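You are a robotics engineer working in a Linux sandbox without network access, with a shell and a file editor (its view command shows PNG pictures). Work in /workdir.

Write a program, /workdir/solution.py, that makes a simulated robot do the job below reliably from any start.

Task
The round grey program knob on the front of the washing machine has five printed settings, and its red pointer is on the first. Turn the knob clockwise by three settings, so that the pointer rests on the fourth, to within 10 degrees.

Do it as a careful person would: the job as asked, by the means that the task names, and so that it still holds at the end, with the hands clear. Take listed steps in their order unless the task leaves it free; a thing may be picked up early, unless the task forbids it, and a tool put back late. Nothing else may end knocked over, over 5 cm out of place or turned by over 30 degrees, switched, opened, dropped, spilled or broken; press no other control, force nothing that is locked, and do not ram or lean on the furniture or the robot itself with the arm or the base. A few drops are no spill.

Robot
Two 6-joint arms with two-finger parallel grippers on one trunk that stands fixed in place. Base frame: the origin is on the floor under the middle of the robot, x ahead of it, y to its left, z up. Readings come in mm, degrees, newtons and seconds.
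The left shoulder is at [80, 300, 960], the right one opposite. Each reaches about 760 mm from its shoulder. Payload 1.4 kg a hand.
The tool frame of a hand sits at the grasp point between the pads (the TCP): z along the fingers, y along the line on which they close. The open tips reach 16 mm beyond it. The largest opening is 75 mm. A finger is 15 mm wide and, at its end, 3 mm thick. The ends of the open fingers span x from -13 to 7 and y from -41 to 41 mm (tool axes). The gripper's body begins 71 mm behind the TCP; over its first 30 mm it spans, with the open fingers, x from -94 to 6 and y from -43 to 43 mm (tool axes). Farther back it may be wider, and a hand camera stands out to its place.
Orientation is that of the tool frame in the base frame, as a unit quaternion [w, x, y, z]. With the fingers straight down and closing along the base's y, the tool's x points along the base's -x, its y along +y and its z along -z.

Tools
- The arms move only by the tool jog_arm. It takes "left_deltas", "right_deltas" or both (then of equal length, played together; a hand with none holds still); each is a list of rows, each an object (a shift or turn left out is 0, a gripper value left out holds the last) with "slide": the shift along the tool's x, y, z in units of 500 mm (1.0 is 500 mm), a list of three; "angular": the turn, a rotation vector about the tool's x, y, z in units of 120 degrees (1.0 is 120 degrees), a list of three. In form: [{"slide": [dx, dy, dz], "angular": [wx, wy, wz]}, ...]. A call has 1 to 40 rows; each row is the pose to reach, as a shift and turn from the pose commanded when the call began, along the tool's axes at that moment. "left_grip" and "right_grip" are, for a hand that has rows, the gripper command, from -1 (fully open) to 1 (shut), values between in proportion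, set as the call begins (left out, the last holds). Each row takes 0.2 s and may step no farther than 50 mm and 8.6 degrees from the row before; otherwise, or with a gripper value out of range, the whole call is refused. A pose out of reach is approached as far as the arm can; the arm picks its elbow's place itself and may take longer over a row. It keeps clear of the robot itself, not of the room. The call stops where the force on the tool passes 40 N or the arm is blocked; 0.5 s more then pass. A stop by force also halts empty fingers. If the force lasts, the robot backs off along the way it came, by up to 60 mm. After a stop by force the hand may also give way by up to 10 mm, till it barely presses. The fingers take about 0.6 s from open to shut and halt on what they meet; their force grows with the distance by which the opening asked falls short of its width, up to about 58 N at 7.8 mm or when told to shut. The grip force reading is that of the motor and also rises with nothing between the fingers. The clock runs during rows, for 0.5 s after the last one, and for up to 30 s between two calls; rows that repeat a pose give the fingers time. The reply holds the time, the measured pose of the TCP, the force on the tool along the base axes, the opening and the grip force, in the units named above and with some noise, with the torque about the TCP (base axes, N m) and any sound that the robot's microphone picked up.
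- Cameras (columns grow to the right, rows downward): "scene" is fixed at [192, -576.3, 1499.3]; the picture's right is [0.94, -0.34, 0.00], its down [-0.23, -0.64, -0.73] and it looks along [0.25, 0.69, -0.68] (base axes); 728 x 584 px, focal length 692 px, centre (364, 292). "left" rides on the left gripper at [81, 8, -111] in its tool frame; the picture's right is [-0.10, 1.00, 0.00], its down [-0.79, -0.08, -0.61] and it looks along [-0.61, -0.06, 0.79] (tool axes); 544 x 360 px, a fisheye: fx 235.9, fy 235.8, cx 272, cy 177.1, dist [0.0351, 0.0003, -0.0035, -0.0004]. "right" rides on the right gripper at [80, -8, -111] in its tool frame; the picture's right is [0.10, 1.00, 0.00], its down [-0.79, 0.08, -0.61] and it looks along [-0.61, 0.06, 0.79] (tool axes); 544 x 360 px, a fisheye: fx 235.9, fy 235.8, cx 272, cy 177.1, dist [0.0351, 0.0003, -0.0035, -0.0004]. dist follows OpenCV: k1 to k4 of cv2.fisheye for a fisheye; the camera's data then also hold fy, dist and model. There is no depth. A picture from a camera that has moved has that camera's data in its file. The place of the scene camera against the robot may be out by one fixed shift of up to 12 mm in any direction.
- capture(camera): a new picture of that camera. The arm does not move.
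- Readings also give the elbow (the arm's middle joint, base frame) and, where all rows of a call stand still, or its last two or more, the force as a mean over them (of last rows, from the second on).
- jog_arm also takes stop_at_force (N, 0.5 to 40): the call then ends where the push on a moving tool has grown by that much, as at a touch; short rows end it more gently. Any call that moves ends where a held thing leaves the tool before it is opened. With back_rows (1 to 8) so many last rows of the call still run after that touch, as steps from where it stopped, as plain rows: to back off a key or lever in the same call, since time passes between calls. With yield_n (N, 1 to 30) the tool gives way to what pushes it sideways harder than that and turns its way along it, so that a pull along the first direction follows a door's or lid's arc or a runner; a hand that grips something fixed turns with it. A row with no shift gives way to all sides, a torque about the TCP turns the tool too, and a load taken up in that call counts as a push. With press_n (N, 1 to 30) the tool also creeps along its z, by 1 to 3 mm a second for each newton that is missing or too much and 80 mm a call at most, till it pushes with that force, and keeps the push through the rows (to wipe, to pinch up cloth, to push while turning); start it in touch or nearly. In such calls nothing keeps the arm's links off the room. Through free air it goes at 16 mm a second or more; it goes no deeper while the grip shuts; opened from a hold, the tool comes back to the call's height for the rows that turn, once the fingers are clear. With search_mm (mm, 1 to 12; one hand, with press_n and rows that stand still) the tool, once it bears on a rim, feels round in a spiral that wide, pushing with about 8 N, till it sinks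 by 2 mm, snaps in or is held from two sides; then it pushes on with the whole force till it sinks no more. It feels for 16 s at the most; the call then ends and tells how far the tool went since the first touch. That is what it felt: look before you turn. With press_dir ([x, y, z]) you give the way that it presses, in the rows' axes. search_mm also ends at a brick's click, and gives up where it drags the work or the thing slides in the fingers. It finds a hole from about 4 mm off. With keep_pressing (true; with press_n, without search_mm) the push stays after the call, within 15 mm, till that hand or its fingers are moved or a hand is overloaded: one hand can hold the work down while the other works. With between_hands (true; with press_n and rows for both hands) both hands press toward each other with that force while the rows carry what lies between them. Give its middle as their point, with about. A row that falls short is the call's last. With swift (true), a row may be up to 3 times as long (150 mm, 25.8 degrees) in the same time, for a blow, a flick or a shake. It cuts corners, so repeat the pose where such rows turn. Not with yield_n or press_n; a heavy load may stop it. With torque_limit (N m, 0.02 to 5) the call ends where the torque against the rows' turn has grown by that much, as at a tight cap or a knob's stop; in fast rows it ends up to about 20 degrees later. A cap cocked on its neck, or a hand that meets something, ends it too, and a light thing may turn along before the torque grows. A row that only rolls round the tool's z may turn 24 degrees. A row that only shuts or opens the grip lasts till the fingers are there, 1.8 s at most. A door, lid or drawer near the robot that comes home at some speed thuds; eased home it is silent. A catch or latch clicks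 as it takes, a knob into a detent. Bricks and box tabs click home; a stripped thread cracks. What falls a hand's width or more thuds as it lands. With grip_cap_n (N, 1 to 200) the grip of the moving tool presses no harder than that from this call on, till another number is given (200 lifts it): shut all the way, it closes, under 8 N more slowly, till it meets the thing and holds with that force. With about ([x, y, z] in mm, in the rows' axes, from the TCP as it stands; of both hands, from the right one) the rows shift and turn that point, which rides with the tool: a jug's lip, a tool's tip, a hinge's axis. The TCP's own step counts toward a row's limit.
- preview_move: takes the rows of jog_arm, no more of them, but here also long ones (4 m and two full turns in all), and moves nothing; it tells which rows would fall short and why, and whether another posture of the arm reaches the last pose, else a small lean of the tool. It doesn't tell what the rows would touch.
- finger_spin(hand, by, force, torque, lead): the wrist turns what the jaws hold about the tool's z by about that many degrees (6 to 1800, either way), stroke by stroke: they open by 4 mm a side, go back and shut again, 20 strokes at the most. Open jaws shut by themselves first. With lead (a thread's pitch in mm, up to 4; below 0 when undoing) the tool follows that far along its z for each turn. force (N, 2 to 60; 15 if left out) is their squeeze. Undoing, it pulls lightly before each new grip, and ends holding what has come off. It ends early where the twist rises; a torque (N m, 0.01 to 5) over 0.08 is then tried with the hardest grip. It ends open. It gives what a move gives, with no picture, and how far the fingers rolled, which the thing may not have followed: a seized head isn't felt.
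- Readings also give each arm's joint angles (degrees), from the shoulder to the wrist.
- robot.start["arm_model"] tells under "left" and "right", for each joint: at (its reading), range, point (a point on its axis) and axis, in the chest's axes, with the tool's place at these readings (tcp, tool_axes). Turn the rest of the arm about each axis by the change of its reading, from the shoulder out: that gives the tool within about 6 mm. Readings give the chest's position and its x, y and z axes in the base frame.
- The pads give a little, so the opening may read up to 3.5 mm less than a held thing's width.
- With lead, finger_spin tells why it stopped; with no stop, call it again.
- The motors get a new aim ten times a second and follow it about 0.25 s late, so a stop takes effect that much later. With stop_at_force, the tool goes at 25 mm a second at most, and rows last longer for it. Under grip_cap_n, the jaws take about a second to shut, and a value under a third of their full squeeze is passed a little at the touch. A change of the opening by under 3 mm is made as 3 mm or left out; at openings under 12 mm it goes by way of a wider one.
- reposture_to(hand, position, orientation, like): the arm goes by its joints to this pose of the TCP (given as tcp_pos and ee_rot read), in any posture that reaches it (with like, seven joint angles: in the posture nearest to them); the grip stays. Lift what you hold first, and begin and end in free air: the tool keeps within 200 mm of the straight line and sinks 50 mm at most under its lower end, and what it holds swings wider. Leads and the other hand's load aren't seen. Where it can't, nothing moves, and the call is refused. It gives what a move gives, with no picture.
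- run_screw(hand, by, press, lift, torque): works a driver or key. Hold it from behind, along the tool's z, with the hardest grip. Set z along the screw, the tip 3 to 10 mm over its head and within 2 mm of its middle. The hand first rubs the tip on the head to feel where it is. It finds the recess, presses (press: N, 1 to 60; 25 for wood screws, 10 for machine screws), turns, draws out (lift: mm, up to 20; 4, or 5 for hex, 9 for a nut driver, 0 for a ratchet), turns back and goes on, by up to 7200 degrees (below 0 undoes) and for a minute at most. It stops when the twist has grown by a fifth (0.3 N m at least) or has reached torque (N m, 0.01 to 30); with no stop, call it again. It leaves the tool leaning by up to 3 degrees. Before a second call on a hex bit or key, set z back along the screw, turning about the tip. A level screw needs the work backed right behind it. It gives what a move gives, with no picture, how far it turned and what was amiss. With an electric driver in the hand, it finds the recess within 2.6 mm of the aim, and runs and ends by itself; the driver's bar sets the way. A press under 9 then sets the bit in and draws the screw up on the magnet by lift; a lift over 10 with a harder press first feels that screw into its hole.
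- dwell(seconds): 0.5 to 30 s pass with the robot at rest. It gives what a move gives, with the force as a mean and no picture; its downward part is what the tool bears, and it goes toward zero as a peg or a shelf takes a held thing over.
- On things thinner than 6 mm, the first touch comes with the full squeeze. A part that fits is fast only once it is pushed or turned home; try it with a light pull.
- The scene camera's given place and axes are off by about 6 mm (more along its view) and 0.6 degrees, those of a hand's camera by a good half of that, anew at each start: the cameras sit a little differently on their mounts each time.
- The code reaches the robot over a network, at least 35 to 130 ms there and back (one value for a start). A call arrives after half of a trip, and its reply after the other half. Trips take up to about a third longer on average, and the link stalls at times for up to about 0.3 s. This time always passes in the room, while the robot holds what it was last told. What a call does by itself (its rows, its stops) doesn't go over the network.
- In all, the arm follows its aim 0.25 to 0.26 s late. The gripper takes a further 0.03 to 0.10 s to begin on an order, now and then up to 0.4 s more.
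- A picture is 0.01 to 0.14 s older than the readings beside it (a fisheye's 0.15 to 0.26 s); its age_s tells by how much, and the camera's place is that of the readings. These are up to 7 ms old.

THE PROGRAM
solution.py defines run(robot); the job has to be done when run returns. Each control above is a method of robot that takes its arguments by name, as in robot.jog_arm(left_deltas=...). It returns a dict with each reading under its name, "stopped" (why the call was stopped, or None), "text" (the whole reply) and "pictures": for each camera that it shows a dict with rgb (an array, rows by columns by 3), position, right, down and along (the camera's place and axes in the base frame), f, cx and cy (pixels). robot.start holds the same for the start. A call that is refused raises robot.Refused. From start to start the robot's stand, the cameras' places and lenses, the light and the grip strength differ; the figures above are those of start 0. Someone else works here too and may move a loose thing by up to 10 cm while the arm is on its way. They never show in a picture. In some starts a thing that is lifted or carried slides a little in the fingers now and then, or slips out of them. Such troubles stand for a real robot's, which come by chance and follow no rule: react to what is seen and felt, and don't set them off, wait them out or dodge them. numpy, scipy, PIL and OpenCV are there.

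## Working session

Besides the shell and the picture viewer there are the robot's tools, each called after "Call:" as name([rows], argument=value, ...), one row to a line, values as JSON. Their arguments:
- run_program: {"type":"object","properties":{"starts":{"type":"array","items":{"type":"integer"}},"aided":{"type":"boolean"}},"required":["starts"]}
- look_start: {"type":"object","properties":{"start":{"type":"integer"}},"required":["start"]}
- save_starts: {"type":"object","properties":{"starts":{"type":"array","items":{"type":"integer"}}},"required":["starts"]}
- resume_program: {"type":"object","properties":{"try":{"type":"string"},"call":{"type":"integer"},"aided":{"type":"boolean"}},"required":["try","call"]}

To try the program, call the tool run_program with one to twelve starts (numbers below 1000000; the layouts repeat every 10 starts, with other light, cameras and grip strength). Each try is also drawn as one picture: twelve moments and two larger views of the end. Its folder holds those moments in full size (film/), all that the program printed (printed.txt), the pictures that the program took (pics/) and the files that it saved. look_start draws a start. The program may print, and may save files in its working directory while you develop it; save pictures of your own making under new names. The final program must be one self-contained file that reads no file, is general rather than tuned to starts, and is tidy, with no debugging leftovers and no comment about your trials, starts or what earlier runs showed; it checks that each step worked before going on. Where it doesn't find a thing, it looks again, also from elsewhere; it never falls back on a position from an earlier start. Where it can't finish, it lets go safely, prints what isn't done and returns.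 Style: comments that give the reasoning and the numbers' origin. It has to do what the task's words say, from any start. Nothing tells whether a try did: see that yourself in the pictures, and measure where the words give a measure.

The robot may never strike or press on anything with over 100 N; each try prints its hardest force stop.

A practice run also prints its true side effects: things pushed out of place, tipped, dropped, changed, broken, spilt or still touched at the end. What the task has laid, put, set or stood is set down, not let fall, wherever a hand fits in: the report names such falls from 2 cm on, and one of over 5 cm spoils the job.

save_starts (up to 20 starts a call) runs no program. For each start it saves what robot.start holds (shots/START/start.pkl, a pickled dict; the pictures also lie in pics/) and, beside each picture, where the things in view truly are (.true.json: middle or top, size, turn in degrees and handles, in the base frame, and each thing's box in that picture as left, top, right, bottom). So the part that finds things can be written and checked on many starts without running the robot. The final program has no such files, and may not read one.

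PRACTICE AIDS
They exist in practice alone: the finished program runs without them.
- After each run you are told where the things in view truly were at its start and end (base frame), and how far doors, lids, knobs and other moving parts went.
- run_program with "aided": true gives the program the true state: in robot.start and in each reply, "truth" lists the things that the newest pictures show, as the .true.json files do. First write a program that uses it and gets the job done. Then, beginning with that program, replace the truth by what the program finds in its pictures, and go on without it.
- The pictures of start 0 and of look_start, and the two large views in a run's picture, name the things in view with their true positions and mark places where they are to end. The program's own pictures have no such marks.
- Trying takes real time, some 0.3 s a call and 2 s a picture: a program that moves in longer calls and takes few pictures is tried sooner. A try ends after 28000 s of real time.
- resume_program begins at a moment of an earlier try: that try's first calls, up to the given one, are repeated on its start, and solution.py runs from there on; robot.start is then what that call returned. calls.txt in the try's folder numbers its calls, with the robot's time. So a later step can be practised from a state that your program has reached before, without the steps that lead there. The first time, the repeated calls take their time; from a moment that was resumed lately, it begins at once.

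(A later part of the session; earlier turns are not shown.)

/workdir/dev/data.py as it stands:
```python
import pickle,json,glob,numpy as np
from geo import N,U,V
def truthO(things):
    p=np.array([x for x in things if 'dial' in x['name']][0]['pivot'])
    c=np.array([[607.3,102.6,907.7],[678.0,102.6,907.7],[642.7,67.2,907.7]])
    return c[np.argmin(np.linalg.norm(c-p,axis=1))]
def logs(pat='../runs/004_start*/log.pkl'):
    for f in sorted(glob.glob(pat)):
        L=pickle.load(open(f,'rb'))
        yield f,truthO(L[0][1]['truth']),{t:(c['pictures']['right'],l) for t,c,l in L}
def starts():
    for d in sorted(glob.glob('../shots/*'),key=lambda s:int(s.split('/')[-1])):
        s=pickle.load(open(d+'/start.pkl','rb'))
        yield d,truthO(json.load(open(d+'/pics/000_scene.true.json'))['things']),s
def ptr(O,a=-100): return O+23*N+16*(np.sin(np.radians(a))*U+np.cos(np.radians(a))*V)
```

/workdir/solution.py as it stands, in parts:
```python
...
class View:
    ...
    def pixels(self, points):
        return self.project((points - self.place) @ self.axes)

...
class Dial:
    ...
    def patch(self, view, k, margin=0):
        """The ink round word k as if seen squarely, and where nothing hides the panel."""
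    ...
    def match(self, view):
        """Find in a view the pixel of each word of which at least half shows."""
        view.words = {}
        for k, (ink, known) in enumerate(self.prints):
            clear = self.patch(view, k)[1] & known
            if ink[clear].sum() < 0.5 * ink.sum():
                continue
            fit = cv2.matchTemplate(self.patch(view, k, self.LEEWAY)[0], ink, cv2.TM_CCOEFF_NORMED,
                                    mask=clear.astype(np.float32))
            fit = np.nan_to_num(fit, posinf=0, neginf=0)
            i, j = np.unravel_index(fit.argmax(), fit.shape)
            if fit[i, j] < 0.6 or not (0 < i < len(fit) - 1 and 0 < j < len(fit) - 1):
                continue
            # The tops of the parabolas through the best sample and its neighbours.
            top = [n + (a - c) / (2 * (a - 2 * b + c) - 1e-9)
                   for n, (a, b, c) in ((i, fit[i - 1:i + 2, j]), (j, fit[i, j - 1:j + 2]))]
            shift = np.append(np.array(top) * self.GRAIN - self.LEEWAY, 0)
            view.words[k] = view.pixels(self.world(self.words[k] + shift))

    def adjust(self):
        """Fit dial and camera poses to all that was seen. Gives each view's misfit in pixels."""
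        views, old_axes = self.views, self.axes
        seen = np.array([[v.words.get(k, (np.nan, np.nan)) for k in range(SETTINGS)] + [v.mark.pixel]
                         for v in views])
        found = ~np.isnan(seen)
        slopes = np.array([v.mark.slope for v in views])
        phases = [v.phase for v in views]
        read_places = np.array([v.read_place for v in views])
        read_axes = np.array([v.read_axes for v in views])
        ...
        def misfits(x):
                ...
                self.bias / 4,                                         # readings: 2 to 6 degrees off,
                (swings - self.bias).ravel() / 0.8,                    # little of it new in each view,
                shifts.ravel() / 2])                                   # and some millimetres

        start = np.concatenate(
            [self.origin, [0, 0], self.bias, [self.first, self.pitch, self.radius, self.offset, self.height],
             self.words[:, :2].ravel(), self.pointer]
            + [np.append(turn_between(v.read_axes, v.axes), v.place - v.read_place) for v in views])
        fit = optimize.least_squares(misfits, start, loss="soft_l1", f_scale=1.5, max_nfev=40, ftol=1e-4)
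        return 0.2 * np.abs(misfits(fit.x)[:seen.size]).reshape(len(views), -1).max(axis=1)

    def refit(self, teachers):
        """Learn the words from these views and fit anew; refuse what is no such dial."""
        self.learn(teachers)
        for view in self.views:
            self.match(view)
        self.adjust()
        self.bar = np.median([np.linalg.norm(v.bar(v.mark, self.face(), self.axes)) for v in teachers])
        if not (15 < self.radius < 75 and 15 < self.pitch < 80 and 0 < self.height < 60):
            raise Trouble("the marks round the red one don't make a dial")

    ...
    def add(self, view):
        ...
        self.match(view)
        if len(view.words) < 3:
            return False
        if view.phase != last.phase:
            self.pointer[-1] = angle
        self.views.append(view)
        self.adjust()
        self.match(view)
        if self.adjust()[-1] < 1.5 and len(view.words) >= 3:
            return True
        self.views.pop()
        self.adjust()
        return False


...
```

View /workdir/dev/a.png

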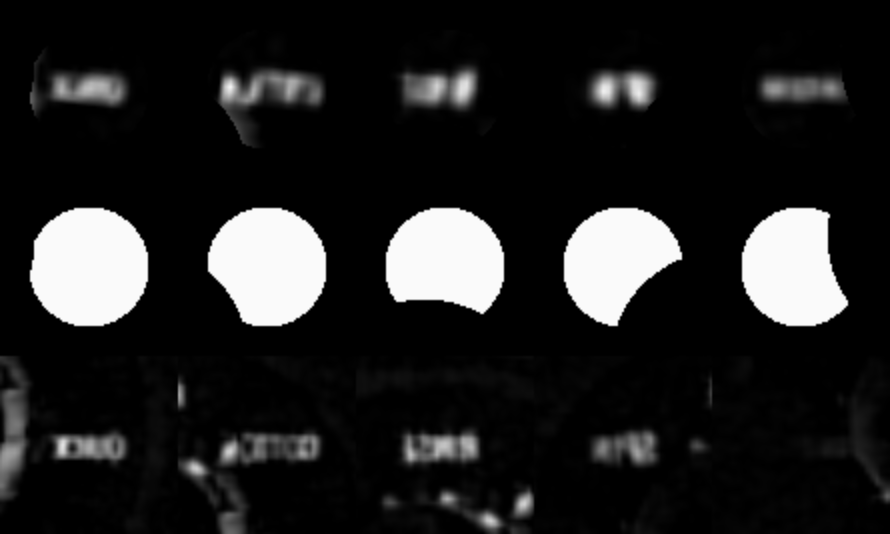

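```bash
cd /workdir; python3 - <<'E'
s=open('solution.py').read()
old=s[s.index("            fit = cv2.matchTemplate("):s.index("            # The tops of the parabolas")]
new='''            patch = self.patch(view, k, self.LEEWAY)[0]
            fit = cv2.matchTemplate(patch, ink, cv2.TM_CCOEFF_NORMED, mask=clear.astype(np.float32))
            fit = np.nan_to_num(fit, posinf=0, neginf=0)
            i, j = np.unravel_index(fit.argmax(), fit.shape)
            # What glare leaves of a word is too faint to trust, however alike it looks.
            faint = patch[i:i + len(ink), j:j + len(ink)][clear].std() < 0.3 * ink[clear].std()
            if faint or fit[i, j] < 0.6 or not (0 < i < len(fit) - 1 and 0 < j < len(fit) - 1):
                continue
'''
s=s.replace(old,new)
old=s[s.index("        fit = optimize.least_squares("):s.index("    def refit(")]
new='''        fit = optimize.least_squares(misfits, start, loss="soft_l1", f_scale=1.5, max_nfev=40, ftol=1e-4)
        off = 0.2 * np.linalg.norm(misfits(fit.x)[:seen.size].reshape(seen.shape), axis=-1)
        # A word more than a pixel and a half from its place was mismatched.
        for view, view_off in zip(views, off):
            view.words = {k: pixel for k, pixel in view.words.items() if view_off[k] < 1.5}
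        return off[-1, -1]

'''
s=s.replace(old,new)
s=s.replace("""Gives each view's misfit in pixels.""","""Gives the last pointer's misfit in pixels.""")
s=s.replace("if self.adjust()[-1] < 1.5 and","if self.adjust() < 2 and")
open('solution.py','w').write(s)
E
cd dev; python3 t8.py
```

```text
../runs/004_start1/log.pkl 0.7
   s R 38.7 pitch 48.9 first 81.1 ptr -3.8 off 13.8 h 19.1 kr 23.7 n [ 2.8 -4.4] o [ -9.8 -14.7 -13.6] 55
   b R 39.8 pitch 49.2 first 82.2 ptr -1.5 off 12.8 h 21.1 kr 22.5 n [ 1.7 -1. ] o [ 5.3 -3.8 -1.3] 555545
   p R 39.7 pitch 49.4 first 81.3 ptr -1.2 off 13.2 h 21.5 kr 22.9 n [ 0.5 -0.6] o [ 4.8 -2.2  0.6] 555545545
   eye [-1.2 -3.8  0.3] 0.07162864671179295
../runs/004_start2/log.pkl 0.7
   s R 42.6 pitch 49.0 first 83.8 ptr -2.1 off 13.6 h 23.9 kr 23.5 n [2.5 0.8] o [36.2 20.9 26.4] 55
   b R 40.2 pitch 49.4 first 81.3 ptr -1.3 off 13.3 h 20.8 kr 23.2 n [-0.4 -0.4] o [-8.3 11.2 10.4] 555555
   p R 39.8 pitch 49.6 first 81.2 ptr -0.9 off 13.2 h 21.4 kr 23.0 n [-0.3  0.2] o [-9.7  8.1  9.9] 555555443
   eye [ 3.3 -1.2 -2.3] 0.04725807155599795
../runs/004_start3/log.pkl 0.7
   s R 39.4 pitch 48.8 first 84.1 ptr -2.7 off 15.7 h 16.5 kr 25.0 n [-5.9 -7.1] o [-21.2  -9.2  -1.5] 55
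   b R 39.9 pitch 49.3 first 82.1 ptr -1.4 off 13.3 h 20.9 kr 22.9 n [ 0.9 -0.8] o [ 6.2 -4.4  1.5] 555555
   p R 39.8 pitch 49.5 first 81.4 ptr -1.0 off 13.3 h 21.5 kr 22.9 n [ 0.4 -0.7] o [ 4.8 -3.6 -0.7] 555555545
   eye [ 0.5 -0.8  1.5] 0.0953500796680682
../runs/004_start4/log.pkl 0.8
   s R 45.1 pitch 48.4 first 84.2 ptr -2.7 off 18.5 h 24.5 kr 29.2 n [-3.9 -3.1] o [45.8 30.6 23.3] 55
   b R 40.6 pitch 49.3 first 80.7 ptr -1.3 off 13.4 h 21.9 kr 23.3 n [-0.1  0.4] o [ 0.7 10.2 11.5] 555555
   p R 39.9 pitch 49.6 first 80.5 ptr -0.8 off 13.4 h 21.8 kr 23.3 n [-0.2  0.5] o [-1.8  3.7  9.3] 555555444
   eye [ 4.8  0.6 -7. ] 0.08520540351785347
../runs/004_start5/log.pkl 0.7
   s R 39.4 pitch 49.0 first 82.8 ptr -1.5 off 12.3 h 26.1 kr 21.7 n [ 2.2 -1.5] o [ -7.  -13.8 -11.3] 55
   b R 39.6 pitch 49.2 first 82.2 ptr -1.7 off 13.5 h 21.5 kr 23.3 n [ 0.5 -1. ] o [ 3.6 -3.3  0.3] 555555
   p R 39.5 pitch 49.5 first 81.5 ptr -1.2 off 13.6 h 21.8 kr 23.3 n [ 0.1 -0.6] o [ 3.7 -2.4 -0.9] 555555445
   eye [-7.6 -2.5  9.1] 0.06672509098531809
../runs/004_start6/log.pkl 0.8
   s R 42.5 pitch 48.9 first 82.5 ptr -1.3 off 15.6 h 22.6 kr 25.7 n [-2. -1.] o [16.6 18.1 14.4] 55
   b R 40.1 pitch 49.2 first 81.5 ptr -1.4 off 14.5 h 20.8 kr 24.3 n [-2.2 -0.9] o [-5.2 14.5  5.6] 555555
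   p R 39.6 pitch 49.5 first 80.9 ptr -1.1 off 14.2 h 21.5 kr 24.0 n [-1.2  0.2] o [-4.4 11.6  9. ] 555555444
   eye [-6.   2.3  5.7] 0.09045856830587225
```

Call:
run_program(starts=[0,1,2])

```text
start 0: the program ran to its end; ended at 84 s after 57 calls; force stops 0; side effects: none; picture: runs/006_start0/film.png
truly, at the start (base frame, mm): wash program dial middle [600.0, 95.0, 911.0], turned to -0.0 degrees (shut 0.0, open 200.0); detergent drawer middle [401.0, 228.0, 894.0], slid to 125.0 (shut 0.0, open 170.0); laundry detergent jug middle [750.0, 247.0, 1114.0], turned -3.0 degrees; spot gel bottle middle [757.0, 375.0, 1110.0], turned -5.0 degrees; fabric rinse bottle middle [788.0, 110.0, 1069.0], turned -3.0 degrees; fabric rinse bottle cap middle [788.0, 110.0, 1146.0], turned -3.0 degrees; scent bead bottle middle [859.0, 364.0, 1105.0], turned -5.0 degrees; stain spray trigger middle [849.0, 213.0, 1150.0], turned to -0.0 degrees (shut 0.0, open 20.0); stain spray middle [862.0, 184.0, 1083.0], turned -65.0 degrees; washer power button middle [711.0, -20.0, 881.0], slid to -0.0 (shut 0.0, open 4.0); washer start button middle [757.0, -66.0, 881.0], slid to -0.0 (shut 0.0, open 4.0)
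truly, at the end (base frame, mm): wash program dial middle [600.0, 95.0, 911.0], turned to 150.4 degrees (shut 0.0, open 200.0); detergent drawer middle [401.0, 228.0, 894.0], slid to 125.0 (shut 0.0, open 170.0); laundry detergent jug middle [750.0, 247.0, 1114.0], turned -3.0 degrees; washer power button middle [711.0, -20.0, 881.0], slid to -0.0 (shut 0.0, open 4.0); spot gel bottle middle [757.0, 375.0, 1110.0], turned -5.0 degrees; washer start button middle [757.0, -66.0, 881.0], slid to -0.0 (shut 0.0, open 4.0); fabric rinse bottle middle [788.0, 110.0, 1069.0], turned -3.0 degrees; laundry detergent jug cap middle [742.0, 247.0, 1239.0], turned -3.0 degrees; fabric rinse bottle cap middle [788.0, 110.0, 1146.0], turned -3.0 degrees; scent bead bottle middle [859.0, 364.0, 1105.0], turned -5.0 degrees; stain spray trigger middle [849.0, 213.0, 1150.0], turned to -0.0 degrees (shut 0.0, open 20.0); stain spray middle [862.0, 184.0, 1083.0], turned -65.0 degrees
truly, parts that move: wash program dial turns from 0 (shut) to 200 (open) degrees: -0 at the start, -0 to 150.4 on the way, 150.4 at the end; detergent drawer slides from 0 (shut) to 170 (open) mm: 125 at the start, 125 to 125 on the way, 125 at the end; stain spray trigger turns from 0 (shut) to 20 (open) degrees: -0 at the start, -0 to -0 on the way, -0 at the end; washer power button slides from 0 (shut) to 4 (open) mm: -0 at the start, -0 to -0 on the way, -0 at the end; washer start button slides from 0 (shut) to 4 (open) mm: -0 at the start, -0 to -0 on the way, -0 at the end; washer door turns from 0 (shut) to 125 (open) degrees: 4.5 at the start, 4.5 to 4.5 on the way, 4.5 at the end
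Found the knob at [599.  85. 915.], its settings 49.2 degrees apart.
The pointer has 101.8 degrees to go.
The pointer has 51.7 degrees to go.
The pointer has -0.6 degrees to go.
Done: the pointer rests on the fourth setting, and the hand is clear.

start 1: the program ran to its end; ended at 81 s after 61 calls; force stops 0; side effects: none; picture: runs/006_start1/film.png
truly, at the start (base frame, mm): wash program dial middle [671.0, 95.0, 911.0], turned to -0.0 degrees (shut 0.0, open 200.0); detergent drawer middle [472.0, 228.0, 894.0], slid to 125.0 (shut 0.0, open 170.0); lower linen cupboard right door middle [310.0, 666.0, 857.0], turned to 0.0 degrees (shut 0.0, open 88.0)
truly, at the end (base frame, mm): wash program dial middle [671.0, 95.0, 911.0], turned to 148.9 degrees (shut 0.0, open 200.0); detergent drawer middle [472.0, 228.0, 894.0], slid to 125.0 (shut 0.0, open 170.0); washer power button middle [782.0, -20.0, 881.0], slid to -0.0 (shut 0.0, open 4.0); lower linen cupboard right door middle [310.0, 666.0, 857.0], turned to 0.0 degrees (shut 0.0, open 88.0); washer start button middle [828.0, -66.0, 881.0], slid to -0.0 (shut 0.0, open 4.0); fabric rinse bottle middle [859.0, 110.0, 1069.0], turned -3.0 degrees; fabric rinse bottle cap middle [859.0, 110.0, 1146.0], turned -3.0 degrees; laundry detergent jug middle [821.0, 247.0, 1114.0], turned -3.0 degrees; laundry detergent jug cap middle [813.0, 247.0, 1239.0], turned -3.0 degrees; stain spray middle [933.0, 184.0, 1083.0], turned -65.0 degrees; stain spray trigger middle [920.0, 213.0, 1150.0], turned to -0.0 degrees (shut 0.0, open 20.0)
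truly, parts that move: wash program dial turns from 0 (shut) to 200 (open) degrees: -0 at the start, -0 to 148.9 on the way, 148.9 at the end; detergent drawer slides from 0 (shut) to 170 (open) mm: 125 at the start, 125 to 125 on the way, 125 at the end; lower linen cupboard right door turns from 0 (shut) to 88 (open) degrees: 0 at the start, 0 to 0 on the way, 0 at the end; washer power button slides from 0 (shut) to 4 (open) mm: -0 at the start, -0 to -0 on the way, -0 at the end; washer start button slides from 0 (shut) to 4 (open) mm: -0 at the start, -0 to -0 on the way, -0 at the end; stain spray trigger turns from 0 (shut) to 20 (open) degrees: -0 at the start, -0 to -0 on the way, -0 at the end; washer door turns from 0 (shut) to 125 (open) degrees: 4.5 at the start, 4.5 to 4.5 on the way, 4.5 at the end
Found the knob at [672.  83. 920.], its settings 49.1 degrees apart.
The pointer has 101.8 degrees to go.
The pointer has 49.8 degrees to go.
The pointer has 0.8 degrees to go.
Done: the pointer rests on the fourth setting, and the hand is clear.

start 2: the program ran to its end; ended at 77 s after 59 calls; force stops 0; side effects: none; picture: runs/006_start2/film.png
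truly, at the start (base frame, mm): wash program dial middle [635.0, 60.0, 911.0], turned to -0.0 degrees (shut 0.0, open 200.0); detergent drawer middle [437.0, 192.0, 894.0], slid to 125.0 (shut 0.0, open 170.0); lower linen cupboard right door middle [274.0, 630.0, 857.0], turned to 0.0 degrees (shut 0.0, open 88.0); washer power button middle [747.0, -55.0, 881.0], slid to -0.0 (shut 0.0, open 4.0); washer start button middle [793.0, -101.0, 881.0], slid to -0.0 (shut 0.0, open 4.0)
truly, at the end (base frame, mm): wash program dial middle [635.0, 60.0, 911.0], turned to 150.2 degrees (shut 0.0, open 200.0); detergent drawer middle [437.0, 192.0, 894.0], slid to 125.0 (shut 0.0, open 170.0); lower linen cupboard right door middle [274.0, 630.0, 857.0], turned to 0.0 degrees (shut 0.0, open 88.0); washer power button middle [747.0, -55.0, 881.0], slid to -0.0 (shut 0.0, open 4.0); washer start button middle [793.0, -101.0, 881.0], slid to -0.0 (shut 0.0, open 4.0); fabric rinse bottle middle [824.0, 74.0, 1069.0], turned -3.0 degrees; fabric rinse bottle cap middle [824.0, 74.0, 1146.0], turned -3.0 degrees; laundry detergent jug middle [786.0, 212.0, 1114.0], turned -3.0 degrees; laundry detergent jug cap middle [778.0, 212.0, 1239.0], turned -3.0 degrees; stain spray middle [898.0, 149.0, 1083.0], turned -65.0 degrees; stain spray trigger middle [885.0, 177.0, 1150.0], turned to -0.0 degrees (shut 0.0, open 20.0)
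truly, parts that move: wash program dial turns from 0 (shut) to 200 (open) degrees: -0 at the start, -0 to 150.2 on the way, 150.2 at the end; detergent drawer slides from 0 (shut) to 170 (open) mm: 125 at the start, 125 to 125 on the way, 125 at the end; lower linen cupboard right door turns from 0 (shut) to 88 (open) degrees: 0 at the start, 0 to 0 on the way, 0 at the end; washer power button slides from 0 (shut) to 4 (open) mm: -0 at the start, -0 to -0 on the way, -0 at the end; washer start button slides from 0 (shut) to 4 (open) mm: -0 at the start, -0 to -0 on the way, -0 at the end; stain spray trigger turns from 0 (shut) to 20 (open) degrees: -0 at the start, -0 to -0 on the way, -0 at the end; washer door turns from 0 (shut) to 125 (open) degrees: 4.5 at the start, 4.5 to 4.5 on the way, 4.5 at the end
Found the knob at [624.  63. 923.], its settings 49.1 degrees apart.
The pointer has 101.1 degrees to go.
The pointer has 51.1 degrees to go.
The pointer has -0.4 degrees to go.
Done: the pointer rests on the fourth setting, and the hand is clear.
```

View /workdir/runs/006_start0/film.png

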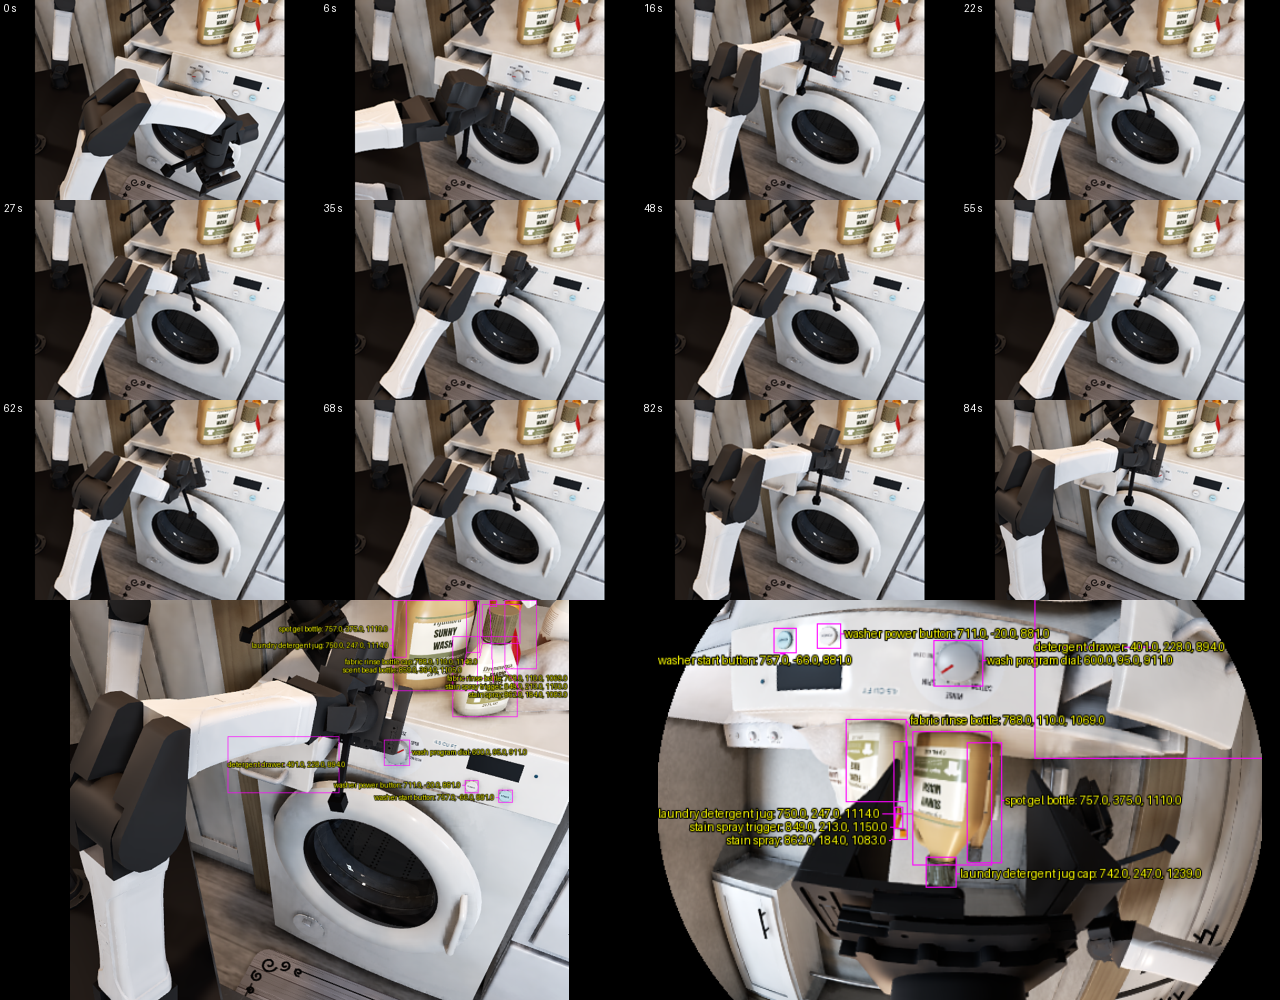

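```bash
cd /workdir; cat runs/006_start0/calls.txt | cut -c1-220; cat > dev/mont.py <<'E'
import sys,glob,cv2,numpy as np
fs=sorted(glob.glob(sys.argv[1]+'/pics/*_right.png'))
ims=[]
for f in fs:
    im=cv2.imread(f); cv2.putText(im,f.split('/')[-1][:3],(5,25),0,.8,(0,0,255),2); ims.append(cv2.resize(im,None,fx=.7,fy=.7,interpolation=cv2.INTER_AREA))
while len(ims)%5: ims.append(ims[0]*0)
cv2.imwrite('/workdir/dev/a.png',np.vstack([np.hstack(ims[i:i+5]) for i in range(0,len(ims),5)]))
E
python3 dev/mont.py runs/006_start0
```

```text
1 4.0 s jog_arm
2 4.2 s capture
3 5.7 s jog_arm
4 5.9 s capture
5 7.4 s jog_arm
6 7.5 s capture
7 10.8 s jog_arm
8 11.0 s capture
9 13.2 s jog_arm
10 13.3 s capture
11 15.8 s jog_arm
12 16.0 s capture
13 17.9 s jog_arm
14 18.0 s capture
15 20.8 s jog_arm
16 21.8 s jog_arm
17 22.0 s capture
18 23.4 s jog_arm
19 23.6 s capture
20 26.1 s jog_arm
21 27.4 s jog_arm
22 30.2 s jog_arm
23 31.3 s jog_arm
24 34.9 s jog_arm
25 36.1 s jog_arm
26 37.2 s jog_arm
27 39.0 s jog_arm
28 39.2 s capture
29 42.5 s jog_arm
30 42.6 s capture
31 44.1 s jog_arm
32 45.1 s jog_arm
33 45.3 s capture
34 47.7 s jog_arm
35 50.5 s jog_arm
36 51.6 s jog_arm
37 54.6 s jog_arm
38 55.9 s jog_arm
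39 56.9 s jog_arm
40 58.8 s jog_arm
41 58.9 s capture
42 62.3 s jog_arm
43 62.4 s capture
44 64.0 s jog_arm
45 65.0 s jog_arm
46 65.2 s capture
47 67.6 s jog_arm
48 70.4 s jog_arm
49 71.5 s jog_arm
50 74.8 s jog_arm
51 76.0 s jog_arm
52 77.1 s jog_arm
53 79.0 s jog_arm
54 79.1 s capture
55 81.6 s jog_arm
56 81.8 s capture
57 83.5 s jog_arm
```

View /workdir/dev/a.png

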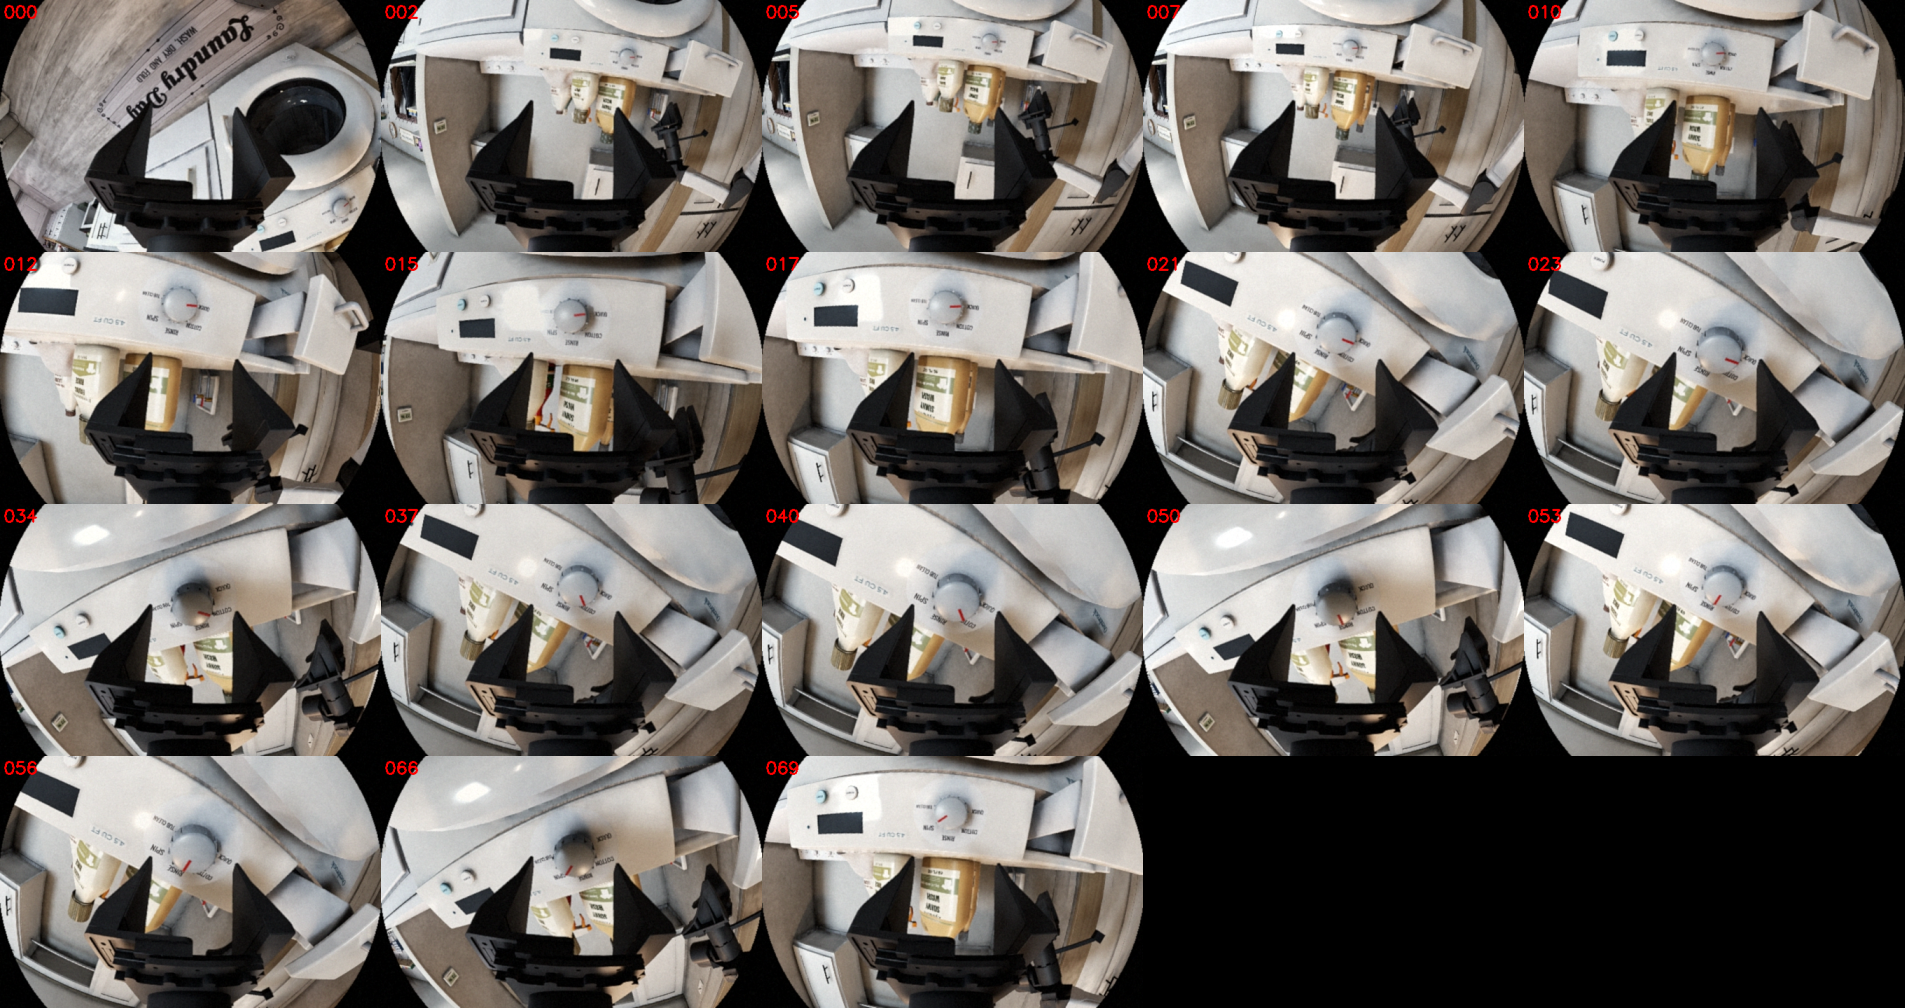

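```bash
cd /workdir; cp solution.py dev/master.py; cat > dev/hook.py <<'E'


import pickle, time
_run = run
class _Rec:
    def __init__(s, r):
        s.r = r; s.start = r.start; s.Refused = r.Refused
        st = dict(r.start); st['pictures'] = {'right': st['pictures']['right']}
        s.log = [('start', {}, st)]
    def jog_arm(s, **k):
        x = s.r.jog_arm(**k); y = dict(x); y['pictures'] = {}
        s.log.append(('jog', k, y)); return x
    def capture(s, **k):
        x = s.r.capture(**k); s.log.append(('cap', k, x)); return x
def run(robot):
    r = _Rec(robot)
    try: _run(r)
    finally: pickle.dump(r.log, open('rec.pkl', 'wb'))
E
cat dev/master.py dev/hook.py > solution.py
```

```text
(no output)
```

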